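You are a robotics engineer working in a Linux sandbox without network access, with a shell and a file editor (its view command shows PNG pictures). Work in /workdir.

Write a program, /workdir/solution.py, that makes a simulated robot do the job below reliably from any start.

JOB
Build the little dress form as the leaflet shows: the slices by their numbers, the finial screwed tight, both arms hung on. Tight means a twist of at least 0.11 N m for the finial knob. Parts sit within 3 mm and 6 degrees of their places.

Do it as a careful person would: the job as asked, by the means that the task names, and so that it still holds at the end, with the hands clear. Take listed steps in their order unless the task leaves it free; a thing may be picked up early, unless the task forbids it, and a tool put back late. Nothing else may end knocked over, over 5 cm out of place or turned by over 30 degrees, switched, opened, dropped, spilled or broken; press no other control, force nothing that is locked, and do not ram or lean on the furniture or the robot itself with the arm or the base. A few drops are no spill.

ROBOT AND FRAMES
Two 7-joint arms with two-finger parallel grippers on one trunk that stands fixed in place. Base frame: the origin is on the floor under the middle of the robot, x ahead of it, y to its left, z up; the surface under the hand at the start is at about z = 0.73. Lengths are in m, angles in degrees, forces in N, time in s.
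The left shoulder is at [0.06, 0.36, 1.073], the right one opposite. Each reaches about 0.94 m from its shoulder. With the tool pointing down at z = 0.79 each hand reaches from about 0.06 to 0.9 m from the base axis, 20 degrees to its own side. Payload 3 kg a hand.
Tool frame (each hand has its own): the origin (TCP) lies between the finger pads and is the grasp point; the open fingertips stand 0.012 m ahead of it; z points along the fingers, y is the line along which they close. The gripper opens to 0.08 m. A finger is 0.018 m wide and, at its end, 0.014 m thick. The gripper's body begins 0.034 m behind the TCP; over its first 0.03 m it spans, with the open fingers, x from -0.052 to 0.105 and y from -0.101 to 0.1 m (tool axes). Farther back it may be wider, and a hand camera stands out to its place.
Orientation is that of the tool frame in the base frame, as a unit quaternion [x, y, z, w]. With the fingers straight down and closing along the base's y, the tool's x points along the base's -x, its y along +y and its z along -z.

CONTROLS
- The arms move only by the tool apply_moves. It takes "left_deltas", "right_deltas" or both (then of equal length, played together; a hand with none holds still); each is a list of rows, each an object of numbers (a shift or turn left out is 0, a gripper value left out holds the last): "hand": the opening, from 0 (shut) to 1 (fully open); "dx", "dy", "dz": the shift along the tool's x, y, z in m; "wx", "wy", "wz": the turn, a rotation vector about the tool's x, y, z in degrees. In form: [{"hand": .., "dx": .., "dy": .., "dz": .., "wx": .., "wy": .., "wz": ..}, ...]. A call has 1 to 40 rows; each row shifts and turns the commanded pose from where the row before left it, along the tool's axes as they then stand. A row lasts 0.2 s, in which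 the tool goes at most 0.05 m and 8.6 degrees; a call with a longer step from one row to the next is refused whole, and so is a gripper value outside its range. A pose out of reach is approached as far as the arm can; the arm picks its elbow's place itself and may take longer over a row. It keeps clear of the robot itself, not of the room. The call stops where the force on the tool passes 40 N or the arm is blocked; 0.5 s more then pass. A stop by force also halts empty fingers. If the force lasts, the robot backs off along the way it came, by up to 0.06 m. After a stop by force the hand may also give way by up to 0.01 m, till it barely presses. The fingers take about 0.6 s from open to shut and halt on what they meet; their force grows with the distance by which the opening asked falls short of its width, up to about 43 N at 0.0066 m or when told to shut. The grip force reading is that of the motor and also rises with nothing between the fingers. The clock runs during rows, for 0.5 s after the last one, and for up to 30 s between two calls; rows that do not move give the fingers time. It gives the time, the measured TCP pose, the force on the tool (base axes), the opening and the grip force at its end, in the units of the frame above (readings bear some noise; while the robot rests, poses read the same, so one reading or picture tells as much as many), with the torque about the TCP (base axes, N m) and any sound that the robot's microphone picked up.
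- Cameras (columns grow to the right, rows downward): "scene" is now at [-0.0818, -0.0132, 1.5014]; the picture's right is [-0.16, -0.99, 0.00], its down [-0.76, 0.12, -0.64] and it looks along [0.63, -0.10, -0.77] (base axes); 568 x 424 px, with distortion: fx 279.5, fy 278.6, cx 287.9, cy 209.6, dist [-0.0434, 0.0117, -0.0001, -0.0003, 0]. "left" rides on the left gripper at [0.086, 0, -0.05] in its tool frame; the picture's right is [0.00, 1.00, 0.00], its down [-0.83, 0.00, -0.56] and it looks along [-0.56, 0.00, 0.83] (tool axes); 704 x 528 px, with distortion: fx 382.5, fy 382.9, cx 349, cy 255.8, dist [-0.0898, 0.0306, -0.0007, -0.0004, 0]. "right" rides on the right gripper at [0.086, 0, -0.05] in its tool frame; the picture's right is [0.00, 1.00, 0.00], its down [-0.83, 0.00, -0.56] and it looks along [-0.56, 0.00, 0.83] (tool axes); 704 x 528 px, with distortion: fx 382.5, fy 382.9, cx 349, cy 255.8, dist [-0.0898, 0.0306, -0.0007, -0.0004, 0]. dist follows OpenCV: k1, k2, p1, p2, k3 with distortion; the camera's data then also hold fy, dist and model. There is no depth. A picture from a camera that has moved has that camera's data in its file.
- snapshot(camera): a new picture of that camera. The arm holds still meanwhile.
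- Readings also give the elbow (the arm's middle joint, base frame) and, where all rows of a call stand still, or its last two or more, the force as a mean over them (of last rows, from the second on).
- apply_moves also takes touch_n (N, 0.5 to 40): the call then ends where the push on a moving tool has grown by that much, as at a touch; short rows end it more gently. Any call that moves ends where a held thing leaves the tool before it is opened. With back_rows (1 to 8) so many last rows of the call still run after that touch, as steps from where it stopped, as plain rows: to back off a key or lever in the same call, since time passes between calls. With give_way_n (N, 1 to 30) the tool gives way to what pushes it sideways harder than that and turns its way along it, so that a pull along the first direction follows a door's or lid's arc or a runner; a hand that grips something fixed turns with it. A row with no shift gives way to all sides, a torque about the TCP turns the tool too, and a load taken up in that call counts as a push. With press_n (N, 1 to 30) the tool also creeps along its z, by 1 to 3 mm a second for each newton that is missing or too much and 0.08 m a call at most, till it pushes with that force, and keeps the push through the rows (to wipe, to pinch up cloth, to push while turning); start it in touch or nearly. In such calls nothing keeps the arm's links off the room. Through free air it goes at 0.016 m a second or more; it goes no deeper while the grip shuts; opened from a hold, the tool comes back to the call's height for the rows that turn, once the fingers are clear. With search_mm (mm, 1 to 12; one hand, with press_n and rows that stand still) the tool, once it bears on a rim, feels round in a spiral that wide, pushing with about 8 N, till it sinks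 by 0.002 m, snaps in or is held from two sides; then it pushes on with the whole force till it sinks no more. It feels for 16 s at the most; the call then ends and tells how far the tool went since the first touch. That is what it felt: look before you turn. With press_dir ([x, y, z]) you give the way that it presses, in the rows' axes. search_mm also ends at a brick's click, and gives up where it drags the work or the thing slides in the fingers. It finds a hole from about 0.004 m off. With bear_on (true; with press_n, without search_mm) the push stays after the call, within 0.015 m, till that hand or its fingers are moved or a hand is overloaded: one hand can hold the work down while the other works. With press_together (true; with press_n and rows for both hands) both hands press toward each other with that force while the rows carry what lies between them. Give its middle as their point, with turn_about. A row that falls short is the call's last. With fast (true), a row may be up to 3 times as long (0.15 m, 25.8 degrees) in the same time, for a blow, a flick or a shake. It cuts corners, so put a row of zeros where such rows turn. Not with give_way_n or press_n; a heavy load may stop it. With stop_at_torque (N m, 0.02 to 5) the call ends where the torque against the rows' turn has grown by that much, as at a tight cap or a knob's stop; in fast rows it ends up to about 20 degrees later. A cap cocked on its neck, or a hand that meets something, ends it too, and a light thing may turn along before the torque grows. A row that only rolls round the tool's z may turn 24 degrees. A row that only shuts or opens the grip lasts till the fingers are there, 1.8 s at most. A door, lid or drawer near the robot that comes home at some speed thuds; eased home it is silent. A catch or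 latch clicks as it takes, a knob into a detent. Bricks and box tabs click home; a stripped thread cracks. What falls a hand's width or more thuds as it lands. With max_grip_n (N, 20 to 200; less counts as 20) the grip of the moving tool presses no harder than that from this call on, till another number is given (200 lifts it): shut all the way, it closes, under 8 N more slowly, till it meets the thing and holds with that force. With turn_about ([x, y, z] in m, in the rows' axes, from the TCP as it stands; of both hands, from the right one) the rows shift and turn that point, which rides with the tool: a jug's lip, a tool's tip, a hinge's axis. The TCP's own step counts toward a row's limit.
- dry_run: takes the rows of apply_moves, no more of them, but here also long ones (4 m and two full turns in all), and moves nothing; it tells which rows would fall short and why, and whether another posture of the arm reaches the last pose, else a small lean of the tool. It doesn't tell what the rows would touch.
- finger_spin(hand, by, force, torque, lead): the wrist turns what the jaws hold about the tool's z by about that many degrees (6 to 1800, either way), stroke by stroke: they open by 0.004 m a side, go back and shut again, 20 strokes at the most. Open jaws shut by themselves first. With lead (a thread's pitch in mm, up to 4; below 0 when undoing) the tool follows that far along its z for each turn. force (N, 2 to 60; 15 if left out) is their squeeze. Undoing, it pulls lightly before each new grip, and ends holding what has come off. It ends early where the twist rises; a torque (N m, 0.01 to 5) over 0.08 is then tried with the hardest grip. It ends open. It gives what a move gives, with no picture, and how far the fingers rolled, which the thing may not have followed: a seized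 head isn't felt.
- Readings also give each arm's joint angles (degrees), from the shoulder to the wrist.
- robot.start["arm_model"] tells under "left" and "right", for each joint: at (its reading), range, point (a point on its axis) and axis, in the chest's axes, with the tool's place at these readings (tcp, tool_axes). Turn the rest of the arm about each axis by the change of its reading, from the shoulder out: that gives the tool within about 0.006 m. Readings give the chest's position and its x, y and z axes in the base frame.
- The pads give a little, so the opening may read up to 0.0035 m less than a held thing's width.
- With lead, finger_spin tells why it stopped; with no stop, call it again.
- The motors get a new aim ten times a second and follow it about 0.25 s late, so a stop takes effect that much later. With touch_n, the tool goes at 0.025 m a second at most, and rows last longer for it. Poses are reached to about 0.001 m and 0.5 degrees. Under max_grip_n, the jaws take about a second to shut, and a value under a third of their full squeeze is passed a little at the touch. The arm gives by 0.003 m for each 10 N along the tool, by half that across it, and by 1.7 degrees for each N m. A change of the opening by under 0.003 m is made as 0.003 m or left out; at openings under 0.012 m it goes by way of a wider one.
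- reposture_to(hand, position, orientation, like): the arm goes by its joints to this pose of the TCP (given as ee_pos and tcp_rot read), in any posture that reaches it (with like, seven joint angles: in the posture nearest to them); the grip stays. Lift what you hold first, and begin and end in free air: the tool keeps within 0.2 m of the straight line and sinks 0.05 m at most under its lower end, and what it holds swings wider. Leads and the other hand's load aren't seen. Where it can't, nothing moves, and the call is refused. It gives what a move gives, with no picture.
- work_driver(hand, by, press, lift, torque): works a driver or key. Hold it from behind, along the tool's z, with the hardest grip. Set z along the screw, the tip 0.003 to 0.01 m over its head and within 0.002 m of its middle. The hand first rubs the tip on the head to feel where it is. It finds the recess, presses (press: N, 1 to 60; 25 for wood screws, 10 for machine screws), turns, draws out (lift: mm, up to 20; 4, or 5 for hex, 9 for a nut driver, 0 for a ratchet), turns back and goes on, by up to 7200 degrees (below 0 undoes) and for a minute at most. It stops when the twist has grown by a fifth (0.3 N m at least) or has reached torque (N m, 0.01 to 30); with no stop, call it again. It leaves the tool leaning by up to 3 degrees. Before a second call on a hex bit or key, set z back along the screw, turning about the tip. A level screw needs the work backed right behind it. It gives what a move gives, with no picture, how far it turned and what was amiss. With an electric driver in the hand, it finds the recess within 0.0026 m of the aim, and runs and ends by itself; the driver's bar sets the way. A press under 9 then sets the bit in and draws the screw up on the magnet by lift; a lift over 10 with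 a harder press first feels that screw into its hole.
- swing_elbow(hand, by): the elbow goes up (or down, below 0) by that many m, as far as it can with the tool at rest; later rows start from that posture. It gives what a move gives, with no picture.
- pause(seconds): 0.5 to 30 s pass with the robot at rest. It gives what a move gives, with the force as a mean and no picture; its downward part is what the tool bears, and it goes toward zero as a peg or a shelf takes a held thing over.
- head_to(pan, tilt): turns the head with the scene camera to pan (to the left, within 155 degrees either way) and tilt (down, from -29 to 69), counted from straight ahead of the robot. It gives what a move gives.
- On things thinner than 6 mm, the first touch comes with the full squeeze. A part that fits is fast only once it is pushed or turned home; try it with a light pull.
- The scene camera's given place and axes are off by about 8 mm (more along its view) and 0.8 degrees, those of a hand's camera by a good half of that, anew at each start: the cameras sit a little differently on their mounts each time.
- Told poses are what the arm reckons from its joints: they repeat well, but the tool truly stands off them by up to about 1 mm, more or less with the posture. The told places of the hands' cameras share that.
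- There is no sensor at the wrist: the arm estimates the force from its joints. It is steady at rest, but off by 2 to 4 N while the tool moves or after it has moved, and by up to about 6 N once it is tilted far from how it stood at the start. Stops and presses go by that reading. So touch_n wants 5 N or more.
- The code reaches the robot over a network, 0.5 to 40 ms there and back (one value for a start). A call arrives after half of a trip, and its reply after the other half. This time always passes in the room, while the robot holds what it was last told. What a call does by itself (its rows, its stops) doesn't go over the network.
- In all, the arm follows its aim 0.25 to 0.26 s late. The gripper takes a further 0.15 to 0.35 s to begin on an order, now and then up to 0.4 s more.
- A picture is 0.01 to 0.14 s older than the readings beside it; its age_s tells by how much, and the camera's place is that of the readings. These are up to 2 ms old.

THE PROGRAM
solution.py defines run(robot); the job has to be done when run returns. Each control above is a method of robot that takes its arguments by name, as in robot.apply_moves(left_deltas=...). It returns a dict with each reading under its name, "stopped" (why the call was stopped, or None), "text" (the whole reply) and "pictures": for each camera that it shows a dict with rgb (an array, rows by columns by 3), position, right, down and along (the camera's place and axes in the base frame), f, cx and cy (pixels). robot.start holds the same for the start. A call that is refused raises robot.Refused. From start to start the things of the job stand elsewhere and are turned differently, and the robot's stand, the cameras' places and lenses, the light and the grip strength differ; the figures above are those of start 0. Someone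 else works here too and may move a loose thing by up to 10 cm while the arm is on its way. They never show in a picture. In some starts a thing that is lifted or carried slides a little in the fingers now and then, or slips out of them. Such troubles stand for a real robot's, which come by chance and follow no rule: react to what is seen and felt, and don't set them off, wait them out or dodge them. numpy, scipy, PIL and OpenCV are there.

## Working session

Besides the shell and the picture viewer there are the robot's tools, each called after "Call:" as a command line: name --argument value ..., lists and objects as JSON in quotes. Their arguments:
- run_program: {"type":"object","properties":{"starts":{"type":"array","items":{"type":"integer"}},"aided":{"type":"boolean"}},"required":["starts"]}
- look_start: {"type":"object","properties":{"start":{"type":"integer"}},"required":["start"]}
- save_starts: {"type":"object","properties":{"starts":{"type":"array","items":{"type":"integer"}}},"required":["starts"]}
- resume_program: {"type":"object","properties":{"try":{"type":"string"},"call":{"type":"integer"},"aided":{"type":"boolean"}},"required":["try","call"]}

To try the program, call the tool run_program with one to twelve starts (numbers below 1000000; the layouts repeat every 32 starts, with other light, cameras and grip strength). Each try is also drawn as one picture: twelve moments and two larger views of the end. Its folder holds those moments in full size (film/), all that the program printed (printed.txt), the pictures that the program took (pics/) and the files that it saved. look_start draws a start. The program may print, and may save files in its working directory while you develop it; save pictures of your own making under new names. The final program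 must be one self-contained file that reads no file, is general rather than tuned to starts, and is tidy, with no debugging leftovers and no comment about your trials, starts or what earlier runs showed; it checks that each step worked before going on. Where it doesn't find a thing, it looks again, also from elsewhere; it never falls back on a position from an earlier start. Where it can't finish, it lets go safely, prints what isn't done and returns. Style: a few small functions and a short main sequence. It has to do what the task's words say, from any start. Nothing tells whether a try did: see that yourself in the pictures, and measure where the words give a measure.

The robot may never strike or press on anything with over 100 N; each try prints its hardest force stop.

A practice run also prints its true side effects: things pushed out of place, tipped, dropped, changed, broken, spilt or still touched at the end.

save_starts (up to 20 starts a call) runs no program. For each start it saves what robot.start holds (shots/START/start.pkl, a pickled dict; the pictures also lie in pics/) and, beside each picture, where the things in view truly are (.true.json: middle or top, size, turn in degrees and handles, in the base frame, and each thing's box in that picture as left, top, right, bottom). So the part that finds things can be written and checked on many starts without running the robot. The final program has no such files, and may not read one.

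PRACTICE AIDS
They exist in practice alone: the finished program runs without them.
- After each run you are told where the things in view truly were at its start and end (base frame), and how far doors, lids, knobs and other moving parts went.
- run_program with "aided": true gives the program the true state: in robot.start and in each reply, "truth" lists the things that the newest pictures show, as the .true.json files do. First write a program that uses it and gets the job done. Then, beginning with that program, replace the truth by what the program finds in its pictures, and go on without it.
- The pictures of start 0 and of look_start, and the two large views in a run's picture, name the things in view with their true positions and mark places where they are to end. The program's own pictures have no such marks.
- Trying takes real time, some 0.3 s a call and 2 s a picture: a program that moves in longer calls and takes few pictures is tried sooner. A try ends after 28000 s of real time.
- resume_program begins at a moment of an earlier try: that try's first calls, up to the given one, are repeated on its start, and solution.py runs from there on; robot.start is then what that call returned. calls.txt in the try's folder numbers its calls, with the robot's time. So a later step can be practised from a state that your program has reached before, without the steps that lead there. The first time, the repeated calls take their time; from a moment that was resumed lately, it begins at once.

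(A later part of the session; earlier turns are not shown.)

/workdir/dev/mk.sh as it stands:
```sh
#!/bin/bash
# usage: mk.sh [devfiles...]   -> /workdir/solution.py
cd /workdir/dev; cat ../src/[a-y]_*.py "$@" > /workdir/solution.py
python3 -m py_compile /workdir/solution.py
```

```bash
cd /workdir; cat src/j_carry.py src/k_build.py src/l_main.py
```

```text
# ---------------------------------------------------------------- taking parts up and putting them down

def see_hold(hand, view):
    """Notes how the part sits in the fingers; False if it is not seen there."""
    if hand.gap < EMPTY:
        return False
    squashed = hand.squashed()
    steady = judge(hand.load, squashed, [view], (0.5, 0.5, 0.5, 1, 1, 1), 5, trust=0.5, squeeze=hand.pose[:3, 1])
    end_on = hand.load in ARMS and hand.grip.exact
    slid = steady if end_on and steady[0] >= SEEN else refit(hand.load, squashed, [view], squeeze=hand.pose[:3, 1])
    rating, pose = slid if slid[0] > steady[0] + 0.05 else steady
    if rating >= SEEN:
        hand.hold = inv(hand.pose) @ unstretched(pose, SHAPES[hand.load].middle)
        view.screens.append((SHAPES[hand.load], pose))
    return rating >= SEEN


def check_hold(hand):
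    """A picture that shows the part in the fingers."""
    view = hand.look()
    if not see_hold(hand, view):
        raise Trouble("the %s is not in the fingers" % hand.load)
    return view


def straddle(hand, grip, way):
    """Brings the open fingers down the way."""
    hand.fingers(grip.width + PLAY)
    hand.move(way[0])
    if not hand.move(*way[1:], rest=2, touch_n=8) and apart(hand.pose, way[-1]) > 2 * MM:
        hand.move(*way[1::-1])
        raise Trouble("the fingers met something")


def take(room, name, reach):
    """Grips a part and lifts it; False if it turns out to lie elsewhere."""
    hand, grip = reach.hand, reach.grip
    room.tried[name, hand.side, grip.pose.tobytes()] += 1
    hand.fingers(0.08)
    approach(room, hand, reach.joints)
    if not spot(room, name, [hand.look()], hand.board, 0.06):
        hunt(room, name)
        return False
    reach = lying(room, name).reach(hand, grip)
    if not reach or apart(hand.forward(reach.joints)[2], hand.pose) > 0.04:
        return False
    way = [pose @ grip.pose for pose in way_to(name, reach.pose)]
    straddle(hand, grip, way)
    hand.fingers(0, max_grip_n=200 if name == "stand" else 30)
    hand.load, hand.hold, hand.grip = name, inv(hand.pose) @ reach.pose, grip
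    hand.move(*way[1::-1])
    check_hold(hand)
    return True


def clings(hand):
    """Whether the part that was let go has stayed on a finger."""
    view, play = hand.look(), (hand.gap - hand.grip.width) / 2
    return any(judge(hand.load, hand.pose @ shift(y=y) @ hand.hold, [view], (2, 2, 2, 3, 3, 3), 10)[0] >= SEEN for y in (-play, play))


def release(room, hand, way):
    """Lets go of the part where it is, and draws back along the way."""
    room.places[hand.load] = hand.pose @ hand.hold
    hand.fingers(min(hand.grip.width, hand.gap + 6 * MM) + PLAY)
    hand.move(*way, step=0.01)
    if clings(hand):
        raise Trouble("the %s clings to a finger" % hand.load)
    hand.load = None
    hand.fingers(0.08)


def put_down(room, reach):
    """Sets the part down; one that has slid in the fingers, on its lowest corner."""
    hand, name = reach.hand, reach.hand.load
    approach(room, hand, reach.joints)
    see_hold(hand, hand.look())
    tool = inv(hand.hold) if apart(inv(hand.hold), reach.grip.pose) < 0.01 else reach.grip.pose
    way = [pose @ tool for pose in way_to(name, reach.pose)]
    held, lying_there = (apply(pose, SHAPES[name].corners)[:, 2].min() for pose in (way[2] @ hand.hold, reach.pose))
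    hand.move(way[1])
    hand.move(shift(z=lying_there - held - 1.5 * MM) @ way[2], touch_n=6)
    release(room, hand, way[1::-1])
    room.places[name] = reach.pose


def move_part(room, name, start, goal):
    if take(room, name, start):
        put_down(room, goal)


def push(room, name):
    hand, joints, yaw, way = plan_push(room, name)
    room.tried[name, yaw // 45] += 1
    hand.fingers(0)
    approach(room, hand, joints)
    hand.move(*way, touch_n=8)
    hand.move(shift(z=HOVER) @ hand.aim)
    hunt(room, name)


def relocate(room, name, goal):
    """Carries a part to where it can be gripped for the goal, or else gives it a push."""
    reaches = plan_stopover(room, name, goal)
    if reaches:
        move_part(room, name, *reaches)
    else:
        push(room, name)


def meet(room, hand, ways):
    """Brings the held part and the other hand to the start of one of some ways; gives its number."""
    own, others, index = plan_meeting(room, hand, ways)
    approach(room, hand, own)
    travel(room, room.other(hand), others)
    return index


def hand_over(room, hand, grips):
    """Passes the held part on to the other hand, which takes it with one of the grips."""
    other, name = room.other(hand), hand.load
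    grip = grips[meet(room, hand, [[backed(grip.pose), grip.pose] for grip in grips])]
    check_hold(hand)
    view = other.look()
    view.screens += hand.finger_shapes()
    rating, pose = judge(name, hand.pose @ hand.hold, [view], (2, 2, 2, 1, 1, 1), 12, trust=0.5)
    pose = pose if rating >= SEEN else hand.pose @ hand.hold
    straddle(other, grip, [backed(pose @ grip.pose), pose @ grip.pose])
    other.fingers(0, max_grip_n=30)
    if other.gap < grip.width / 2:
        other.fingers(grip.width + PLAY)
        other.move(backed(other.pose))
        raise Trouble("the other hand did not get hold of the " + name)
    release(room, hand, [backed(hand.pose)])
    other.load, other.hold, other.grip = name, inv(other.pose) @ pose, grip
    park(room, hand)
    check_hold(other)
    return other


def fetch(room, name, goals):
    """Takes a part up with a grip that can bring it to one of the goals; gives the hand."""
    for _ in range(6):
        goal = Site(room, name, goals)
        reach, takers = plan_fetch(lying(room, name), goal) or (None, None)
        if not reach:
            relocate(room, name, goal)
        elif take(room, name, reach):
            return hand_over(room, reach.hand, takers) if takers else reach.hand
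    raise Trouble("the %s could not be taken up" % name)


def set_aside(room, hand):
    """Frees a hand: puts down what it holds, or looks for what it has lost."""
    name = hand.load
    hand.fingers(0)
    if hand.gap < EMPTY:
        room.places[name], hand.load = settled(SHAPES[name], hand.pose @ hand.hold, room.board), None
        hand.fingers(0.08)
        return hunt(room, name)
    if name in ARMS and hand.grip.exact:
        room.places[name] = room.board @ HOLDERS[name]
    back, elsewhere = [Site(room, name, twins(name, room.places[name]), -3 * MM)], stopovers(room, name, -2 * MM)
    sites = itertools.chain(back, elsewhere) if name in ARMS and hand.grip.exact else itertools.chain(elsewhere, back)
    reach = next(filter(None, (site.reach(hand, hand.grip) for site in sites)), None)
    if not reach:
        raise Trouble("there is no place to put the %s down" % name)
    put_down(room, reach)


# ---------------------------------------------------------------- building

CARRIERS = {**dict(zip(list(SEATS)[1:], SEATS)), "finial": "neck", **dict.fromkeys(ARMS, "shoulder")}
RIMS = {"neck": 3 * MM, "disc": 8 * MM, "finial": 1.5 * MM, **dict.fromkeys(ARMS, 6.5 * MM)}
TWIST = 0.2


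def seats(room, name):
    """The poses in which a part can sit on the form."""
    seat = room.places[CARRIERS[name]] @ inv(SEATS[CARRIERS[name]]) @ SEATS[name]
    return [seat @ turn("z", yaw) for yaw in range(0, 360, 90)] if name == "neck" else twins(name, seat)


def sight(room, name, view, yaws=(0,)):
    """Notes just where a part of the form is."""
    spread, others = (2, 2, 1, 0.1, 0.1, 0.1 if name in ROUND else 2), room.things(name)
    rating, pose = best_of(judge(name, room.places[name] @ turn("z", yaw), [view], spread, 12, others, 0.5) for yaw in yaws)
    if rating < SEEN:
        raise Trouble("the %s is not seen on the form" % name)
    room.places[name] = placed(turn("z", heading(pose[:3, 0])), pose[:3, 3])


def find_form(room):
    """Looks whether the form has been moved, by its topmost oval part."""
    name = [part for part in room.mounted if part == "stand" or part in SLICES][-1]
    last = room.places[name]
    views, board = look_around(room, last[:3, 3])
    if judge(name, last, views, (2, 2, 1, 1, 1, 4), 10, room.things(name), 0.5)[0] < SEEN:
        level = placed(board, np.r_[last[:2, 3], board[2, 3] + SEATS[name][2, 3]])
        rating, pose = search(name, views, grid_around(level, 0.15, 0.15), level)
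        if rating >= SEEN:
            now = placed(last @ turn("z", wrap(heading(pose[:3, 0]) - heading(last[:3, 0]), 180)), np.r_[pose[:2, 3], last[2, 3]])
            room.places.update({part: now @ inv(last) @ room.places[part] for part in room.mounted})


def see_from_side(room, hand):
    """Notes how the arm sits in the fingers, as the other hand's camera sees it beside the shoulder."""
    view, shoulder, axes = room.other(hand).look(), room.places["shoulder"], room.places["shoulder"][:3, :3]
    view.screens += hand.finger_shapes()
    held = best_of(judge(hand.load, hand.pose @ turn("y", tilt) @ hand.hold, [view], (4, 0.3, 4, 0.5, 5, 0.5), 16,
                         room.things(), 0.5, axes=axes) for tilt in (0, -8, 8, -16, 16))
    seen = judge("shoulder", shoulder, [view], (2, 0.3, 2, 0.1, 0.1, 0.1), 12, room.things("shoulder"), 0.5, axes=axes)
    if min(held[0], seen[0]) >= SEEN:
        hand.hold = inv(hand.pose) @ shoulder @ inv(seen[1]) @ held[1]


def watch(room, hand, seat):
    """Brings an arm over its seat under the eye of the other hand, since it hides its peg from its own."""
    other = room.other(hand)
    for joints in side_views(room, other, seat)[:8]:
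        with contextlib.suppress(Trouble):
            travel(room, other, joints)
            break
    for pose in way_to(hand.load, seat)[:2]:
        hand.move(pose @ inv(hand.hold))
        see_from_side(room, hand)
    park(room, other)


def line_up(room, hand):
    """Holds the part just over its seat, looking at both; gives the seat and the tool's way to it."""
    name = hand.load
    site = Site(room, name, seats(room, name), -MM)
    reach = site.reach(hand, hand.grip._replace(pose=inv(hand.hold))) or site.reach(hand, hand.grip)
    if not reach:
        raise Trouble("the %s cannot be brought to its seat" % name)
    approach(room, hand, reach.joints)
    if name not in ARMS:
        backward = unit((hand.aim @ MOUNT)[:3, 1] * (1, 1, 0))
        hand.move(shift(*0.035 * backward + 0.02 * UP) @ hand.aim)
    sight(room, CARRIERS[name], check_hold(hand))
    seat = min(seats(room, name), key=lambda seat: apart(seat, reach.pose))
    if name in ARMS:
        watch(room, hand, seat)
    else:
        hand.move(*(pose @ inv(hand.hold) for pose in way_to(name, seat)[:2]))
        check_hold(hand)
    way = [pose @ inv(hand.hold) for pose in way_to(name, seat)]
    hand.move(way[1], rest=2)
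    return seat, way


def drop_on(hand, way):
    """Loosens the grip at the tips of the pegs, so that the squashed slice springs back and slides down."""
    hand.move(shift(z=5.5 * MM) @ way[2], step=2 * MM, rest=2, touch_n=6)
    hand.fingers(hand.grip.width + 2 * MM)
    hand.move(shift(z=-3 * MM) @ way[2], step=2 * MM, touch_n=7)
    hand.move(shift(z=3 * MM) @ hand.aim)


def push_on(hand, way):
    """Lowers the part, and feels for the way in if it stops on the rim; True if it went in."""
    hand.move(shift(z=-2 * MM) @ way[2], step=2 * MM, touch_n=6)
    if (hand.pose - way[2])[2, 3] > RIMS[hand.load]:
        slanted = {"press_dir": (-hand.pose[2, :3]).tolist()} if angle(hand.pose[:3, 2], -UP) > 4 else {}
        hand.move(rest=4, press_n=10, search_mm=2, **slanted)
    return (hand.pose - way[2])[2, 3] <= RIMS[hand.load]


def fit_on(room, hand):
    """Puts the held part on the form and lets go; gives its seat."""
    for _ in range(3):
        if hand.load == "neck":
            find_socket(room, hand)
        seat, way = line_up(room, hand)
        if hand.load in SLICES:
            drop_on(hand, way)
        if hand.load in SLICES or push_on(hand, way):
            release(room, hand, way[1::-1])
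            return seat
        hand.move(*way[1::-1])
    raise Trouble("the %s does not find its way in" % hand.load)


def find_socket(room, hand):
    """Notes how the neck's square socket is turned in the fingers; the other hand's camera looks at it."""
    meet(room, hand, [[turn("z", yaw) @ turn("x", 12) @ turn("z", roll) @ shift(z=-0.19) @ inv(MOUNT)]
                      for yaw in range(0, 360, 45) for roll in range(0, 360, 45)])
    view, ring = room.other(hand).look(), lathe(*[(radius, 0) for radius in (6.5, 7.2, 7.9, 8.6)], count=72) * MM
    pose = fit(SHAPES["neck"], hand.squashed(), [view], (3, 3, 3, 1, 1, 1), 10, squeeze=hand.pose[:3, 1])[0]
    brightness = view.sample(view.project(apply(pose, ring))).sum(1)
    squareness = brightness @ np.exp(4j * np.arctan2(ring[:, 1], ring[:, 0])) / brightness.sum()
    if abs(squareness) < 0.1:
        raise Trouble("the neck's socket is not seen")
    yaw = turn("z", np.angle(squareness, deg=True) / 4)
    hand.hold, hand.grip = hand.hold @ yaw, hand.grip._replace(pose=inv(yaw) @ hand.grip.pose)


def is_seated(room, name, seat, hand):
    """Sees whether a part sits at its seat: from above, and in doubt from the side, as an arm needs it."""
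    views, middle = [], apply(seat, SHAPES[name].middle)
    outward = heading(middle - hand.shoulder)
    broadside = outward + wrap(heading(seat[:3, 1]) - outward, 180)
    for yaw in (None, broadside, outward)[name in ARMS:]:
        views += [hand.look()] if yaw is None else look_from(room, hand, middle, 0.2, yaw, 40)
        rating, pose = refit(name, seat, views, screens=room.things(name)) if views else (0, None)
        if rating >= SEEN:
            skew = max(angle(pose[:3, axis], seat[:3, axis]) for axis in ((2,) if name in ROUND else (0, 2)))
            seated = (abs(pose - seat)[:3, 3] < (4 * MM, 4 * MM, 2 * MM)).all() and skew < 5
            room.places[name] = seat if seated else pose
            if seated or (rating > CERTAIN and skew > 8):
                return seated
    return False


def mount(room, name):
    """Fetches a part and fits it to the form."""
    if name in room.begun:
        hunt(room, name)
    room.begun.add(name)
    if name in ARMS:
        straighten(room)
    hand = fetch(room, name, seats(room, name))
    if not is_seated(room, name, fit_on(room, hand), hand):
        raise Trouble("the %s did not go into its place" % name)
    room.mounted.append(name)


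def come_over(room, name, **options):
    """Brings an open hand over a round part of the form."""
    reaches = cheapest(lying(room, name), **options)
    if not reaches:
        raise Trouble("the %s is out of reach" % name)
    reaches[0].hand.fingers(0.08)
    approach(room, reaches[0].hand, reaches[0].joints)
    return reaches[0]


def tighten(room):
    """Screws the finial down till the twist is reached."""
    hand, grip, pose, _, _ = come_over(room, "finial", suits=lambda grip: grip.cost == 0)
    sight(room, "neck", hand.look())
    seat = placed(pose, seats(room, "finial")[0][:3, 3] - THREAD * UP)
    way = [shift(z=2 * MM) @ step @ grip.pose for step in way_to("finial", seat)]
    straddle(hand, grip, way)
    for _ in range(6):
        tight = hand.spin(by=1800, lead=1, torque=TWIST)
        hand.move(placed(hand.pose, way[0 if tight else 2][:3, 3]))
        if tight:
            break
    if not (tight and is_seated(room, "finial", seat, hand)):
        raise Trouble("the finial did not go down tight")


def slack(room, hand, yaws):
    """The shift and the turn that would bring the shoulder squarely over the stand; None if it is there."""
    sight(room, "shoulder", hand.look(), yaws)
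    stand, shoulder = room.places["stand"], room.places["shoulder"]
    way, twist = (stand - shoulder)[:3, 3] * (1, 1, 0), wrap(heading(stand[:3, 0]) - heading(shoulder[:3, 0]))
    return (way, twist) if norm(way) > 1.2 * MM or abs(twist) > 1.2 else None


def straighten(room):
    """The slices shift and wind up within the play of their pegs; brings them back in line by the neck."""
    hand, grip, pose, _, _ = come_over(room, "neck")
    error = slack(room, hand, range(-20, 21, 5))
    if error:
        straddle(hand, grip, [step @ grip.pose for step in way_to("neck", placed(pose, seats(room, "neck")[0][:3, 3]))])
        hand.fingers(0, max_grip_n=20)
        for _ in range(5):
            (way, twist), axis, start = error, room.places["shoulder"][:3, 3], hand.aim
            # Turned too far and back, a wound-up stack shares the turn out among its joints.
            yaws = np.r_[0:abs(twist) + 13:3, abs(twist) + np.r_[12:-1:-3]] if abs(twist) > 6 else [abs(twist)]
            hand.move(*(shift(*way) @ about(axis, turn("z", np.sign(twist) * yaw)) @ start for yaw in yaws))
            room.places["shoulder"] = shift(*way) @ room.places["shoulder"] @ turn("z", twist)
            error = slack(room, hand, (-5, 0, 5))
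            if not error:
                break
        hand.fingers(grip.width + PLAY)
        hand.move(shift(z=HOVER) @ hand.pose, step=0.01)
    if error and abs(error[1]) > 3:
        raise Trouble("the slices stay twisted")


# ---------------------------------------------------------------- the job

def place_stand(room):
    """Has a close look at the stand, and moves it if the arms could not be hung on where it is."""
    for _ in range(4):
        top = apply(room.places["stand"], SEATS["hem"][:3, 3])
        hand = min(room.hands, key=lambda hand: norm(top - hand.shoulder))
        if not spot(room, "stand", look_from(room, hand, top, 0.17, heading(top - hand.shoulder), 55), hand.board, 0.15):
            hunt(room, "stand")
        elif serves(room, room.places["stand"]):
            room.mounted.append("stand")
            return
        else:
            move_part(room, "stand", *plan_stand(room))
    raise Trouble("the stand could not be brought within reach")


def make_room(room):
    """Moves the parts away that the growing form would leave no grip on."""
    for name in list(SEATS)[1:]:
        for _ in range(3):
            stand = room.places["stand"]
            nearer = shift(*0.012 * (unit((room.places[name] - stand)[:3, 3]) + UP)) @ stand
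            if not cheapest(lying(built_up_to(room, name, nearer), name)) and cheapest(lying(room, name)):
                future = built_up_to(room, name, stand)
                relocate(room, name, Site(future, name, seats(future, name)))


def free_hands(room):
    for hand in room.hands:
        if hand.load:
            set_aside(room, hand)
        hand.fingers(0.08)


def persist(room, step):
    """Does a step; after trouble, frees the hands, looks at the form and starts the step afresh."""
    for attempt in range(ATTEMPTS):
        try:
            if attempt:
                free_hands(room)
            if attempt > 1 and room.mounted:
                find_form(room)
            return step(room)
        except (Trouble, room.robot.Refused) as trouble:
            print("Trouble:", trouble)
    raise Trouble("no attempt worked")


def stand_clear(room):
    free_hands(room)
    for hand in room.hands:
        park(room, hand)


def mounting(*names):
    return {"mounting the " + name: functools.partial(mount, name=name) for name in names}


ATTEMPTS = 6
STEPS = {"finding the parts": survey, "placing the stand": place_stand, "making room around the stand": make_room,
         **mounting(*SLICES, "neck", "disc", "finial"), "tightening the finial": tighten,
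         **mounting(*ARMS), "straightening the form": straighten}


def run(robot):
    room, undone = Room(robot), list(STEPS)
    with contextlib.suppress(Trouble):
        while undone:
            persist(room, STEPS[undone[0]])
            undone.pop(0)
    with contextlib.suppress(Trouble):
        persist(room, stand_clear)
    print("Not done: " + ", ".join(undone) if undone else "The dress form is built.")
```

```bash
cd /workdir/dev; cat z_dev.py e_full.py e8.py e10.py; cat sm2.sh L.sh pv.py; cat t15.py; ls ../runs | tail -20
```

```text
# ================================================================ dev wrapper
import pickle, os, time, sys, json, traceback
np.set_printoptions(suppress=True, precision=2, linewidth=220)
T0 = time.time(); LOG = open("log.txt", "w"); NOW = dict(n=0, truth={}, room=None, t=0)
def log(*a): print("[%d]" % NOW["n"], *a, file=LOG, flush=True)
def six(a, b, m=np.zeros(3)): a, b = unstretched(a, m), unstretched(b, m); return np.r_[(apply(a, m) - apply(b, m)) * 1e3, np.degrees(unscrew(a @ inv(b))[3:])].round(2)
KEY = {'neck': 'form neck', 'disc': 'neck disc', 'stand': 'dress form stand', 'first arm': 'form arm', 'second arm': 'form arm', 'leaflet': 'dress form leaflet'}
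def tdiff(name, pose):
    c = [t for t in NOW["truth"].get("last", []) if t["name"].startswith(KEY.get(name, name))]
    if not c or pose is None: return ""
    m = apply(pose, SHAPES[name].middle); t = min(c, key=lambda t: norm(m - t["centre"]))
    return "T %s yaw %.1f tilt %.1f/%s" % (((m - t["centre"]) * 1e3).round(1), wrap(heading(pose[:3, 0]) - t["yaw"]), angle(pose[:3, 2], UP), t["tilt"])
class Proxy:
    def __init__(s, r): s.r, s.start, s.Refused = r, r.start, r.Refused
    def __getattr__(s, k):
        def f(**kw):
            NOW["n"] += 1
            try: r = getattr(s.r, k)(**kw)
            except s.r.Refused as e: NOW["n"] -= 1; log("REFUSED", k, str(e)[:300]); raise
            if k == "snapshot": NOW["truth"]["last"] = r.get("truth") or []; NOW["pic"] = r["pictures"][kw["camera"]]
            NOW["t"] = r.get("time", NOW["t"])
            x = [l[:260] for l in r["text"].split("\n") if l and not l.startswith(("right_", "left_", "chest", "head", "time", "stops so", "left joints", "right joints"))]
            if x and k != "snapshot": log("  ", k, " | ".join(x))
            return r
        return f
def wrapf(name, after=None, before=None, cls=None):
    f = getattr(cls, name) if cls else globals()[name]
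    def g(*a, **k):
        if before: before(*a, **k)
        r = f(*a, **k)
        if after: after(r, *a, **k)
        return r
    setattr(cls, name, g) if cls else globals().__setitem__(name, g)
def F(h): return "F%s M%s gap %.1f/%.0f" % (np.array(h.reply[h.side + "_ft_force"]), np.array(h.reply[h.side + "_wrist_torque"]), h.gap * 1e3, h.reply[h.side + "_grip_force"])
wrapf("move", lambda r, h, *g, **k: log("  move", h.side[0], {a: b for a, b in k.items() if a not in ("step", "rest")}, "err", six(h.pose, g[-1] if g else h.aim), F(h)), cls=Hand)
wrapf("fingers", lambda r, h, gap, **k: log("  fingers %.0f" % (gap * 1e3), k, F(h)) if gap < .079 else None, cls=Hand)
wrapf("travel", lambda r, room, h, q: log("  travel", h.side[0], q.round(), "dq %.1f" % abs(h.joints - q).max(), "t %.0f" % NOW["t"]))
def state(room): return dict(n=NOW["n"], places=dict(room.places), board=room.board, floor=room.floor, extra={k: v for k, v in room.__dict__.items() if k not in ("places", "board", "floor", "hands", "robot")},
    hands=[{k: v for k, v in h.__dict__.items() if k not in ("robot", "reply")} for h in room.hands])
def save_view(v, h):
    os.makedirs("v", exist_ok=True); p = dict(NOW["pic"]); p["rgb"] = cv2.imencode(".png", p["rgb"])[1]
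    pickle.dump(dict(pic=p, pose=v.pose, cast=v.cast, side=h.side, tool=h.pose, gap=h.gap, state=plain(state(NOW["room"])), truth=NOW["truth"]["last"]), open("v/%d.pkl" % NOW["n"], "wb"))
def plain(s):
    for h in s["hands"]: h["grip"] = h["grip"] and tuple(h["grip"])
    return s
wrapf("look", lambda v, h: save_view(v, h), cls=Hand)
DEPTH = [0]
def _s(*a, **k): DEPTH[0] += 1
def _e(r, kind, *a, **k): DEPTH[0] -= 1; log("  search", kind, "%.2f" % r[0], tdiff(kind, r[1]))
wrapf("search", _e, _s)
wrapf("judge", lambda r, kind, pose, *a, **k: DEPTH[0] or log("  judge", kind, "%.2f" % r[0], six(r[1], pose, SHAPES[kind].middle), tdiff(kind, r[1])))
def gd(r): return "%s w%.0f tilt %.0f cost %.2f" % (r.hand.side, r.grip.width * 1e3, np.degrees(np.arcsin((r.pose @ r.grip.pose)[2, 0])), r.cost + r.grip.cost)
wrapf("take", None, lambda room, name, r: log("TAKE", name, gd(r)))
wrapf("put_down", None, lambda room, r: log("PUT", r.pose[:3, 3], gd(r)))
wrapf("hunt", None, lambda room, name: log("HUNT", name))
wrapf("spin", lambda r, h, **k: log("  spin", r, repr(h.stopped), F(h)), cls=Hand)
wrapf("push_on", lambda r, h, way: log("HEIGHT", ((h.pose - way[2])[:3, 3] * 1e3).round(1)))
wrapf("drop_on", lambda r, h, way: log("HEIGHT", ((h.pose - way[2])[:3, 3] * 1e3).round(1)))
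wrapf("is_seated", lambda r, room, name, *a: log("SEATED", name, r))
wrapf("see_hold", lambda r, h, *v: log("  hold", (unscrew(h.hold @ h.grip.pose) * [1e3, 1e3, 1e3, 57.3, 57.3, 57.3]).round(2)))
def mark(tag):
    log("MARK", tag, "real %.0f" % (time.time() - T0)); pickle.dump(plain(state(NOW["room"])), open("state_%d.pkl" % NOW["n"], "wb"))
def restore(room, path):
    s = pickle.load(open(path, "rb")); room.places, room.board, room.floor = s["places"], s["board"], s["floor"]; room.__dict__.update(s["extra"])
    for h, d in zip(room.hands, s["hands"]): h.__dict__.update(d); h.grip = h.grip and Grip(*h.grip)
    NOW["n"] = s.get("n", 42)
def start(robot, path=None):
    robot = Proxy(robot); room = NOW["room"] = Room(robot)
    if path: restore(room, path)
    return robot, room
_assume = Hand.assume
def _a(h, q, *a):
    q0 = h.joints
    try: _assume(h, q, *a)
    except Exception:
        log("ASSUME FAIL from", q0, "want", q.round(1), "got", h.joints, "stopped", h.stopped, six(h.pose, h.forward(q)[2])); raise
Hand.assume = _a

def guarded(f):
    def g(robot):
        try: f(robot)
        except Exception:
            log(traceback.format_exc()); print("EXC", repr(sys.exc_info()[1])[:200], "call", NOW["n"])
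    return g
wrapf("refit", lambda r, kind, pose, *a, **k: (DEPTH.__setitem__(0, DEPTH[0] - 1), log("  refit", kind, "%.2f" % r[0], "s %.3f" % np.linalg.det(r[1]), six(r[1], pose, SHAPES[kind].middle), tdiff(kind, r[1]))), _s)
wrapf("slack", lambda r, *a: log("SLACK", r and ((r[0] * 1e3).round(1), round(r[1], 1))))
wrapf("see_from_side", lambda r, room, h: log("  sidehold", (unscrew(h.hold @ h.grip.pose) * [1e3, 1e3, 1e3, 57.3, 57.3, 57.3]).round(2)))
wrapf("push", None, lambda room, name: log("PRINT PUSH", name))
wrapf("clings", lambda r, h: r and log("PRINT CLINGS"))

_init = Room.__init__
def _i(s, robot): _init(s, robot); NOW["room"] = s
Room.__init__ = _i
def _p(room, step): log("STEP", [k for k, v in STEPS.items() if v is step], "t %.0f" % NOW["t"])
wrapf("persist", lambda r, room, step: mark("done"), _p)
_print = print
def print(*a, **k):
    if "file" not in k: log("PRINT", *a)
    if "file" in k or not str(a[0]).startswith("Trouble"): _print(*a, **k)
_run = run
@guarded
def run(robot): _run(Proxy(robot))

@guarded
def run(robot):
    if robot.start["time"] == 0: return _run(Proxy(robot))
    path, first = open("/workdir/dev/resume.txt").read().split("\n")[:2]
    robot, room = start(robot, "/workdir/runs/" + path)
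    for step in list(STEPS)[list(STEPS).index(first):]: persist(room, STEPS[step])
    persist(room, stand_clear)

_fit_on = fit_on; TOSSED = set(); RNG = [None]
def fit_on(room, hand):
    name = hand.load
    if RNG[0] is None: RNG[0] = np.random.default_rng(int(abs(room.board[0, 3]) * 1e6))
    rng = RNG[0]
    if name not in TOSSED and (TOSSED.add(name) or rng.uniform() < (0.4 if name in SLICES else 0.9)):
        reach = Site(room, name, seats(room, name), -MM).reach(hand, hand.grip)
        if reach:
            park(room, room.other(hand)); path = [hand.joints] + room.route(hand, reach.joints)
            d = np.r_[0, np.cumsum([span(a, b) for a, b in zip(path, path[1:])])]; at = rng.uniform(0.05, 0.85) * d[-1]
            for q in [q for q, s in zip(path[1:], d[1:]) if s < at] + [np.array([np.interp(at, d, c) for c in np.array(path).T])]:
                for via in np.linspace(hand.joints, q, int(np.max(abs(q - hand.joints) / STRIDES)) + 2)[1:]: hand.assume(via)
            log("PRINT TOSS", name, apply(inv(room.board), hand.pose[:3, 3]) * 1e3, "from stand %.0f" % (1e3 * norm((hand.pose - room.places["stand"])[:2, 3])))
            hand.fingers(0.08); room.robot.pause(seconds=2)
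            raise Trouble("tossed")
    return _fit_on(room, hand)
#!/bin/bash
for d in $(ls -d /workdir/runs/$1*); do echo "== $(basename $d) $(grep MARK $d/log.txt | tail -1)"; grep "PRINT\|PUT\|SEATED.*False\|Error\|crack\|left the\|slid\|blocked\|leant\|force passed" $d/log.txt | grep -v "tossed\|ASSUME" | sed 's/PRINT //; s/Trouble: //; s/ tilt.*//; s/\.[0-9][0-9]*\( *\)/\1/g; s/  */ /g' | cut -c1-${2:-90} | head -${3:-60} | tr '\n' ';'; echo; done
#!/bin/bash
cd /workdir/dev; ./lg.sh $1 | awk -F'[][]' -v a=$2 -v b=$3 '$2>=a && $2<=b' | grep -v "travel\|fingers 8" | cut -c1-${4:-170}
from core import *
ims=[]
for a in sys.argv[1:]:
    run,ns=a.split(':')
    for n in ns.split(','):
        d=loadv(run,int(n)); im=np.ascontiguousarray(d['v'].rgb[...,::-1]).astype(np.uint8); cv2.putText(im,n+' '+d['side'],(8,30),0,1,(255,255,255),2); ims.append(im)
mont(ims,min(3,len(ims)),600)
from core import *
from truth import things
def room_of(s,rng):
    T=things(s); R=mkroom(); b=tr(T,'board')[0]
    B=shift(*b['centre'][:2],BOARD_Z)@turn('z',wrap(b['yaw'],90)); R.board=B; R.floor=BOARD_Z
    lf=tr(T,'leaflet'); R.places['leaflet']=shift(*lf[0]['centre'][:2],TABLE_Z)@turn('z',wrap(lf[0]['yaw'],90)) if lf else B@shift(.31,0,-.009)
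    R.places['rack']=B@shift(.1,-.355)@turn('z',90)
    for i,a in enumerate(ARMS): R.places[a]=R.places['rack']@turn('z',180*i)@shift(.037,0,.095)
    for n in ['stand']+list(SLICES)+['neck','disc','finial']:
        t=tr(T,n)
        if not t: continue
        t=t[0]; rest=turn('y',t['tilt']) if t['tilt']>60 else np.eye(4)
        R.places[n]=settled(SHAPES[n],shift(*t['centre'])@turn('z',rng.uniform(0,360) if t['tilt']>60 else t['yaw'])@rest@shift(*-SHAPES[n].middle),B)
    R.places['disc']=B@shift(-.115,0,.0085)
    return R
def desc(r): 
    z=(r.pose@r.grip.pose); return '%s w%.0f t%.0f'%(r.hand.side[0],r.grip.width*1e3,np.degrees(np.arcsin(z[2,0])))
def carry(R,r,g,n):
    h=r.hand; R.route(h,r.joints); h.joints=r.joints; h.load=n; h.hold=inv(r.grip.pose); h.gap=r.grip.width
    try: R.route(h,g.joints); h.load=None; h.gap=.08; R.places[n]=g.pose; h.joints=g.joints; R.route(h,h.rest)
    finally: h.joints=h.rest; h.load=None; h.gap=.08
if __name__=='__main__':
  for s in [int(a) for a in sys.argv[1:]] or range(32):
    R=room_of(s,np.random.default_rng(s)); o=[]; t0=time.time(); S=R.places['stand']
    if not serves(R,S):
        try: r=plan_stand(R); g=r[1].pose; o.append('STAND %s %s'%(diff(g,S)[[0,1,5]].round(),desc(r[0]))); carry(R,*r,'stand'); S=g
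        except Trouble as e: o.append(str(e))
    for n in list(SEATS)[1:]:
        if n not in R.places: o.append(n+' unseen'); continue
        F=built_up_to(R,n,S)
        try:
            if not cheapest(lying(F,n)):
                r=plan_stopover(R,n,Site(F,n,seats(F,n))); o.append('PRE %s %s'%(n,desc(r[0]))); carry(R,*r,n)
        except Trouble as e: o.append('PRE %s FAIL %s'%(n,e))
    for n in list(SEATS)[1:]:
        if n in R.places:
          try:
            d=''; G=Site(R,n,seats(R,n)); r=cheapest(lying(R,n),G,suits=exact)
            if not r:
                r=plan_stopover(R,n,G); d=desc(r[0])+' => '; carry(R,*r,n); r=cheapest(lying(R,n),G,suits=exact)
            carry(R,*r,n); d+=desc(r[0])
            if '=>' in d: o.append('%s %s'%(n[:4],d))
          except (Trouble,TypeError) as e: o.append('%s FAIL %s %s'%(n,e,R.places[n][:3,3]))
        R.places[n]=S@SEATS[n]
        if n=='finial' and not cheapest(lying(R,n),suits=lambda g:g.cost==0): o.append('NO SPIN')
        if n in('finial',ARMS[1]) and not cheapest(lying(R,'neck')): o.append('NO NECK')
    print(s,'%.0fs'%(time.time()-t0),' | '.join(o),flush=True)
039_start13
039_start14
039_start15
039_start5
039_start6
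039_start7
040_start6
041_start13
041_start15
041_start16
041_start17
041_start18
041_start7
042_start18
043_start19
043_start20
043_start21
043_start22
043_start23
043_start24
```

```bash
cd /workdir/dev; ./mk.sh z_dev.py e_full.py e8.py; (timeout 560 python3 t15.py $(seq 0 2 31) > o1.txt 2>&1 &  timeout 560 python3 t15.py $(seq 1 2 31) > o2.txt 2>&1; wait); sort -n o1.txt o2.txt | cut -c1-250
```

```text
0 17s 
1 28s 
2 19s STAND [-49. -13.   0.] l w55 t-0
3 26s STAND [ 4.  2. 25.] l w55 t-0
4 24s STAND [-23.  -3.  -0.] r w55 t-0 | wais l w11 t20 => r w38 t-0
5 29s STAND [-44. -28.  50.] l w55 t-0
6 44s STAND [-11.  14.  50.] l w55 t-0 | PRE finial l w22 t10
7 29s 
8 18s STAND [-111.   -8.    0.] r w55 t-0
9 19s STAND [-75. -30.  50.] r w55 t-30
10 18s STAND [-68. -18.  25.] l w55 t-0 | hem r w11 t-0 => l w38 t-0
11 21s bell r w11 t-20 => l w38 t-0
12 28s STAND [-42.   3. -50.] r w55 t-0
13 25s STAND [-0. -2. 25.] l w55 t-0 | bell r w52 t-0 => l w38 t-0
14 40s fini l w29 t45 => l w22 t28
15 21s bell r w11 t-0 => l w38 t-0
16 27s 
17 22s STAND [  9. -43.  -0.] r w55 t-0 | bell r w11 t-0 => r w38 t-0
18 20s PRE neck r w30 t-0
19 16s 
20 21s PRE finial r w29 t15
21 25s STAND [-54.   0.  25.] l w55 t-0
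22 18s 
23 25s STAND [-28. -95. -25.] l w55 t-0
24 15s 
25 26s STAND [ 42.  44. -25.] l w55 t-0 | wais l w11 t-4 => l w38 t-0 | finial FAIL 'NoneType' object is not subscriptable [0.81 0.15 0.74]
26 15s 
27 15s bell r w11 t-0 => l w38 t-0
28 19s STAND [-111.  -33.   25.] l w38 t-20
29 29s STAND [-29.  14.   0.] r w55 t-0
30 23s STAND [-59. -17. -25.] r w55 t-0
31 24s STAND [-40.  -4.   0.] r w55 t-0
```

```bash
cd /workdir; wc -l solution.py; tail -5 solution.py; ls runs | tail -3
```

```text
1976 solution.py
    if robot.start["time"] == 0: return _run(Proxy(robot))
    path, first = open("/workdir/dev/resume.txt").read().split("\n")[:2]
    robot, room = start(robot, "/workdir/runs/" + path)
    for step in list(STEPS)[list(STEPS).index(first):]: persist(room, STEPS[step])
    persist(room, stand_clear)
043_start22
043_start23
043_start24
```

Call:
run_program --starts '[26,27,28,29,30,31]' --aided true

```text
start 26: the program ran to its end; ended at 1629 s after 989 calls; force stops 0; side effects: none; picture: runs/044_start26/film.png
truly, at the start (base frame, m): dress form stand middle [0.639, 0.072, 0.78], turned 67.0 degrees; hem slice middle [0.662, -0.104, 0.753], turned 172.0 degrees; hip slice middle [0.496, 0.483, 0.752], turned 146.0 degrees; belly slice middle [0.586, -0.293, 0.753], turned 102.0 degrees; waist slice middle [0.66, 0.218, 0.753], turned -96.0 degrees; midriff slice middle [0.447, -0.208, 0.753], turned 79.0 degrees; rib slice middle [0.67, 0.31, 0.753], turned 163.0 degrees; bust slice middle [0.528, 0.26, 0.753], turned 132.0 degrees; shoulder slice middle [0.468, -0.322, 0.754], turned -94.0 degrees; form neck middle [0.587, 0.363, 0.759], turned -124.0 degrees; neck disc middle [0.459, 0.038, 0.749], turned -89.0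 degrees; form arm middle [0.68, -0.364, 0.797], turned -89.0 degrees; form arm middle [0.678, -0.264, 0.797], turned 91.0 degrees; finial knob middle [0.486, -0.01, 0.75], turned -110.0 degrees; green work board middle [0.574, 0.04, 0.782], turned -89.0 degrees; dress form leaflet middle [0.9, -0.01, 0.863], turned -97.0 degrees
truly, at the end (base frame, m): dress form stand middle [0.639, 0.073, 0.78], turned 67.0 degrees; hem slice middle [0.638, 0.073, 0.828], turned 68.0 degrees; hip slice middle [0.637, 0.072, 0.848], turned 66.0 degrees; belly slice middle [0.638, 0.072, 0.868], turned 65.0 degrees; waist slice middle [0.64, 0.071, 0.888], turned 64.0 degrees; midriff slice middle [0.641, 0.07, 0.908], turned 65.0 degrees; rib slice middle [0.642, 0.07, 0.927], turned 66.0 degrees; bust slice middle [0.642, 0.07, 0.947], turned 67.0 degrees; shoulder slice middle [0.639, 0.071, 0.968], turned 66.0 degrees; form neck middle [0.638, 0.072, 0.993], turned 154.0 degrees; neck disc middle [0.638, 0.072, 1.002], turned -90.0 degrees; form arm middle [0.679, -0.363, 0.797], turned -89.0 degrees; form arm middle [0.678, -0.265, 0.797], turned 91.0 degrees; finial knob middle [0.638, 0.072, 1.019], turned -151.0 degrees
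Not done: mounting the first arm, mounting the second arm, straightening the form

start 27: the program ran to its end; ended at 1055 s after 624 calls; force stops 0; side effects: none; picture: runs/044_start27/film.png
truly, at the start (base frame, m): dress form stand middle [0.605, -0.068, 0.78], turned 30.0 degrees; hem slice middle [0.618, -0.22, 0.753], turned -82.0 degrees; hip slice middle [0.39, 0.377, 0.753], turned 103.0 degrees; belly slice middle [0.543, -0.369, 0.753], turned -63.0 degrees; waist slice middle [0.66, 0.167, 0.753], turned -106.0 degrees; midriff slice middle [0.383, -0.233, 0.753], turned 158.0 degrees; rib slice middle [0.656, 0.376, 0.753], turned 49.0 degrees; bust slice middle [0.528, 0.156, 0.753], turned -14.0 degrees; shoulder slice middle [0.376, -0.336, 0.754], turned -13.0 degrees; form neck middle [0.5, 0.243, 0.759], turned 55.0 degrees; neck disc middle [0.413, -0.019, 0.749], turned -90.0 degrees; form arm middle [0.626, -0.425, 0.797], turned -90.0 degrees; form arm middle [0.626, -0.325, 0.797], turned 90.0 degrees; finial knob middle [0.383, 0.032, 0.75], turned -154.0 degrees; dress form leaflet middle [0.845, -0.112, 0.863], turned -88.0 degrees; green work board middle [0.528, -0.019, 0.782], turned -90.0 degrees
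truly, at the end (base frame, m): dress form stand middle [0.605, -0.068, 0.78], turned 30.0 degrees; hem slice middle [0.604, -0.066, 0.828], turned 29.0 degrees; hip slice middle [0.604, -0.066, 0.848], turned 27.0 degrees; belly slice middle [0.604, -0.067, 0.868], turned 27.0 degrees; waist slice middle [0.605, -0.069, 0.888], turned 27.0 degrees; midriff slice middle [0.607, -0.07, 0.908], turned 27.0 degrees; rib slice middle [0.607, -0.072, 0.927], turned 28.0 degrees; bust slice middle [0.607, -0.072, 0.947], turned 29.0 degrees; shoulder slice middle [0.604, -0.069, 0.968], turned 29.0 degrees; form neck middle [0.604, -0.068, 0.993], turned 30.0 degrees; neck disc middle [0.604, -0.069, 1.002], turned -90.0 degrees; form arm middle [0.561, -0.092, 0.936], turned -151.0 degrees; form arm middle [0.647, -0.044, 0.936], turned 29.0 degrees; finial knob middle [0.604, -0.068, 1.019], turned 114.0 degrees
The dress form is built.

start 28: the program ran to its end; ended at 2201 s after 1466 calls; force stops 0; side effects: none; picture: runs/044_start28/film.png
truly, at the start (base frame, m): dress form stand middle [0.825, 0.044, 0.78], turned 88.0 degrees; hem slice middle [0.766, -0.118, 0.753], turned -2.0 degrees; hip slice middle [0.611, 0.423, 0.753], turned 138.0 degrees; belly slice middle [0.744, -0.301, 0.753], turned 163.0 degrees; waist slice middle [0.808, 0.192, 0.753], turned 132.0 degrees; midriff slice middle [0.642, -0.186, 0.753], turned 3.0 degrees; rib slice middle [0.761, 0.376, 0.753], turned 80.0 degrees; bust slice middle [0.695, 0.216, 0.753], turned -51.0 degrees; shoulder slice middle [0.571, -0.327, 0.754], turned 63.0 degrees; form neck middle [0.555, 0.319, 0.759], turned -79.0 degrees; neck disc middle [0.599, 0.03, 0.749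], turned -90.0 degrees; form arm middle [0.818, -0.373, 0.797], turned -90.0 degrees; form arm middle [0.817, -0.273, 0.797], turned 90.0 degrees; finial knob middle [0.65, -0.096, 0.75], turned -61.0 degrees; green work board middle [0.714, 0.031, 0.782], turned -90.0 degrees
truly, at the end (base frame, m): dress form stand middle [0.684, 0.0, 0.78], turned 113.0 degrees; hem slice middle [0.683, -0.001, 0.828], turned 113.0 degrees; hip slice middle [0.683, -0.001, 0.848], turned 111.0 degrees; belly slice middle [0.684, -0.001, 0.868], turned 110.0 degrees; waist slice middle [0.686, -0.001, 0.888], turned 110.0 degrees; midriff slice middle [0.688, 0.0, 0.908], turned 110.0 degrees; rib slice middle [0.689, 0.0, 0.927], turned 112.0 degrees; bust slice middle [0.689, 0.001, 0.947], turned 113.0 degrees; shoulder slice middle [0.686, -0.001, 0.968], turned 113.0 degrees; form neck middle [0.686, -0.001, 0.993], turned -65.0 degrees; neck disc middle [0.685, -0.001, 1.002], turned -78.0 degrees; form arm middle [0.817, -0.373, 0.797], turned -90.0 degrees; form arm middle [0.666, 0.045, 0.936], turned 112.0 degrees; finial knob middle [0.686, -0.001, 1.019], turned -132.0 degrees
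Not done: mounting the second arm, straightening the form

start 29: the program ran to its end; ended at 1342 s after 826 calls; force stops 0; side effects: none; picture: runs/044_start29/film.png
truly, at the start (base frame, m): dress form stand middle [0.623, -0.006, 0.78], turned -101.0 degrees; hem slice middle [0.539, -0.203, 0.753], turned -36.0 degrees; hip slice middle [0.384, 0.374, 0.753], turned -96.0 degrees; belly slice middle [0.5, -0.333, 0.753], turned 84.0 degrees; waist slice middle [0.641, 0.244, 0.753], turned 126.0 degrees; midriff slice middle [0.375, -0.237, 0.753], turned -163.0 degrees; rib slice middle [0.553, 0.358, 0.753], turned -51.0 degrees; bust slice middle [0.512, 0.194, 0.753], turned -142.0 degrees; shoulder slice middle [0.383, -0.389, 0.754], turned 135.0 degrees; form neck middle [0.681, 0.11, 0.759], turned -108.0 degrees; neck disc middle [0.409, -0.004, 0.749], turned -89.0 degrees; form arm middle [0.631, -0.406, 0.797], turned -89.0 degrees; form arm middle [0.629, -0.306, 0.797], turned 91.0 degrees; finial knob middle [0.628, 0.15, 0.75], turned -96.0 degrees; green work board middle [0.524, -0.003, 0.782], turned -89.0 degrees; dress form leaflet middle [0.846, -0.065, 0.863], turned -81.0 degrees
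truly, at the end (base frame, m): dress form stand middle [0.564, 0.029, 0.78], turned -101.0 degrees; hem slice middle [0.565, 0.029, 0.828], turned -100.0 degrees; hip slice middle [0.565, 0.029, 0.848], turned -101.0 degrees; belly slice middle [0.565, 0.029, 0.868], turned -102.0 degrees; waist slice middle [0.562, 0.029, 0.888], turned -100.0 degrees; midriff slice middle [0.56, 0.03, 0.908], turned -101.0 degrees; rib slice middle [0.56, 0.03, 0.927], turned -101.0 degrees; bust slice middle [0.56, 0.03, 0.947], turned -100.0 degrees; shoulder slice middle [0.564, 0.029, 0.968], turned -100.0 degrees; form neck middle [0.564, 0.029, 0.993], turned -96.0 degrees; neck disc middle [0.564, 0.029, 1.002], turned -47.0 degrees; form arm middle [0.572, 0.079, 0.936], turned 82.0 degrees; form arm middle [0.556, -0.019, 0.936], turned -100.0 degrees; finial knob middle [0.564, 0.029, 1.019], turned 124.0 degrees
The dress form is built.

start 30: the program ran to its end; ended at 1232 s after 698 calls; force stops 0; side effects: none; picture: runs/044_start30/film.png
truly, at the start (base frame, m): dress form stand middle [0.7, -0.018, 0.78], turned -5.0 degrees; hem slice middle [0.695, -0.174, 0.753], turned -135.0 degrees; hip slice middle [0.579, 0.38, 0.753], turned -115.0 degrees; belly slice middle [0.623, -0.412, 0.753], turned -162.0 degrees; waist slice middle [0.716, 0.125, 0.753], turned -43.0 degrees; midriff slice middle [0.486, -0.239, 0.753], turned -87.0 degrees; rib slice middle [0.775, 0.266, 0.753], turned -5.0 degrees; bust slice middle [0.642, 0.211, 0.753], turned 178.0 degrees; shoulder slice middle [0.512, -0.375, 0.754], turned -95.0 degrees; form neck middle [0.514, -0.074, 0.759], turned -84.0 degrees; neck disc middle [0.506, -0.015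, 0.749], turned -90.0 degrees; form arm middle [0.723, -0.42, 0.797], turned -90.0 degrees; form arm middle [0.722, -0.32, 0.797], turned 90.0 degrees; finial knob middle [0.484, 0.127, 0.75], turned 16.0 degrees; green work board middle [0.621, -0.015, 0.782], turned -90.0 degrees; dress form leaflet middle [0.926, -0.002, 0.863], turned -90.0 degrees
truly, at the end (base frame, m): dress form stand middle [0.641, -0.035, 0.78], turned -31.0 degrees; hem slice middle [0.641, -0.034, 0.828], turned -30.0 degrees; hip slice middle [0.642, -0.034, 0.848], turned -31.0 degrees; belly slice middle [0.642, -0.035, 0.868], turned -32.0 degrees; waist slice middle [0.64, -0.036, 0.888], turned -32.0 degrees; midriff slice middle [0.639, -0.038, 0.908], turned -32.0 degrees; rib slice middle [0.639, -0.039, 0.927], turned -31.0 degrees; bust slice middle [0.639, -0.039, 0.947], turned -30.0 degrees; shoulder slice middle [0.64, -0.036, 0.968], turned -30.0 degrees; form neck middle [0.641, -0.035, 0.993], turned -122.0 degrees; neck disc middle [0.642, -0.036, 1.002], turned -37.0 degrees; form arm middle [0.598, -0.011, 0.936], turned 150.0 degrees; form arm middle [0.684, -0.06, 0.936], turned -30.0 degrees; finial knob middle [0.641, -0.035, 1.019], turned 22.0 degrees
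The dress form is built.

start 31: the program ran to its end; ended at 1062 s after 609 calls; force stops 0; side effects: none; picture: runs/044_start31/film.png
truly, at the start (base frame, m): dress form stand middle [0.668, -0.059, 0.78], turned 169.0 degrees; hem slice middle [0.661, -0.196, 0.753], turned -163.0 degrees; hip slice middle [0.478, 0.262, 0.753], turned -83.0 degrees; belly slice middle [0.642, -0.371, 0.753], turned 133.0 degrees; waist slice middle [0.728, 0.117, 0.753], turned 14.0 degrees; midriff slice middle [0.497, -0.236, 0.753], turned -87.0 degrees; rib slice middle [0.68, 0.364, 0.753], turned -124.0 degrees; bust slice middle [0.594, 0.111, 0.753], turned -12.0 degrees; shoulder slice middle [0.46, -0.388, 0.754], turned -96.0 degrees; form neck middle [0.558, 0.229, 0.759], turned -118.0 degrees; neck disc middle [0.502, -0.025, 0.749], turned -89.0 degrees; form arm middle [0.723, -0.427, 0.797], turned -89.0 degrees; form arm middle [0.721, -0.327, 0.797], turned 91.0 degrees; finial knob middle [0.457, 0.072, 0.75], turned 94.0 degrees; green work board middle [0.617, -0.023, 0.782], turned -89.0 degrees
truly, at the end (base frame, m): dress form stand middle [0.627, -0.064, 0.78], turned 168.0 degrees; hem slice middle [0.627, -0.065, 0.828], turned 168.0 degrees; hip slice middle [0.627, -0.065, 0.848], turned 167.0 degrees; belly slice middle [0.628, -0.065, 0.868], turned 166.0 degrees; waist slice middle [0.628, -0.062, 0.888], turned 166.0 degrees; midriff slice middle [0.629, -0.06, 0.908], turned 166.0 degrees; rib slice middle [0.629, -0.059, 0.927], turned 167.0 degrees; bust slice middle [0.629, -0.059, 0.947], turned 168.0 degrees; shoulder slice middle [0.628, -0.063, 0.968], turned 168.0 degrees; form neck middle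 [0.628, -0.063, 0.993], turned -105.0 degrees; neck disc middle [0.628, -0.063, 1.002], turned -91.0 degrees; form arm middle [0.677, -0.073, 0.936], turned -12.0 degrees; form arm middle [0.58, -0.053, 0.936], turned 168.0 degrees; finial knob middle [0.628, -0.063, 1.019], turned 115.0 degrees
The dress form is built.
```

```bash
cd /workdir/dev; ./sm2.sh 044 120
```

```text
== 044_start26 [989] MARK done real 2176
[103] the hem is not seen on the form;[104] PUT [0 0 0] left w38;[394] the shoulder is not seen on the form;[395] PUT [0 0 0] left w30;[516] the neck is not seen on the form;[517] PUT [ 0 -0 0] left w22;[561] the neck is not seen on the form;[563] PUT [ 0 -0 0] right w22;[613] the neck is not seen on the form;[615] PUT [ 0 -0 0] right w22;[666] the neck is not seen on the form;[667] PUT [ 0 -0 0] left w22;[787] the shoulder is not seen on the form;[788] PUT [ 0 -0 0] left w22;[835] the shoulder is not seen on the form;[836] PUT [ 0 -0 0] left w22;[891] the shoulder is not seen on the form;[892] PUT [ 0 -0 0] left w22;[928] the shoulder is not seen on the form;[956] the shoulder is not seen on the form;[984] the shoulder is not seen on the form;[989] Not done: mounting the first arm, mounting the second arm, straightening the form;
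== 044_start27 [623] MARK done real 1545
[133] PUT [ 0 -0 0] right w11;[623] The dress form is built.;
== 044_start28 [1466] MARK done real 2811
[64] PUT [0 0 0] left w38;[88] PUT [ 0 -0. 0] left w55;[118] PUT [0 0 0] left w29;[219] the hip is not seen on the form;[221] PUT [0 0 0] right w52;[327] the waist is not seen on the form;[329] PUT [ 0 -0 0] right w38;[467] the bust is not seen on the form;[469] PUT [ 0 -0 0] right w12;[506] the bust is not seen on the form;[508] PUT [ 0 -0 0] right w12;[555] the bust is not seen on the form;[557] PUT [ 0 -0 0] right w12;[601] the bust is not seen on the form;[603] PUT [ 0 -0 0] right w12;[647] the bust is not seen on the form;[649] PUT [ 0 -0 0] right w49;[796] PUT [ 0 -0 0] left w29;[833] the neck is not seen on the form;[835] PUT [ 0 -0 0] right w22;[873] the neck is not seen on the form;[875] PUT [ 0 -0 0] right w22;[1006] the shoulder is not seen on the form;[1008] PUT [ 0 -0 0] right w22;[1064] the shoulder is not seen on the form;[1066] PUT [ 0 -0 0] right w22;[1179] the shoulder is not seen on the form;[1181] PUT [ 0 -0 0] right w22;[1228] the shoulder is not seen on the form;[1230] PUT [ 0 -0 0] right w22;[1283] the shoulder is not seen on the form;[1285] PUT [ 0 -0 0] right w22;[1339] the shoulder is not seen on the form;[1341] PUT [ 0 -0 0] right w22;[1395] the shoulder is not seen on the form;[1397] PUT [ 0 -0 0] right w22;[1450] the shoulder is not seen on the form;[1452] PUT [ 0 -0 0] right w22;[1466] Not done: mounting the second arm, straightening the form;
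== 044_start29 [825] MARK done real 1950
[68] PUT [0 0 0] left w55;[93] apply_moves stopped in row 5 (right hand): the held thing left the tool; the commanded pose is now the measured one;[95] the stand is not in the fingers;[123] PUT [0 0 0] left w55;[150] PUT [0 0 0] right w30;[409] reposture_to heard: thud | stopped (right hand): the held thing left the tool; the commanded pose is now the measu;[409] the right arm did not get to its posture;[559] the neck is not seen on the form;[560] PUT [0 0 0] left w22;[604] the neck is not seen on the form;[605] PUT [0 0 0] left w22;[825] The dress form is built.;
== 044_start30 [698] MARK done real 1767
[64] PUT [ 0 -0 0] right w55;[449] the neck is not seen on the form;[451] PUT [0 0 0] right w22;[511] SEATED finial False;[511] the finial did not go into its place;[698] The dress form is built.;
== 044_start31 [609] MARK done real 1502
[65] PUT [ 0 -0 0] right w55;[152] PUT [ 0 -0 0] right w11;[609] The dress form is built.;
```

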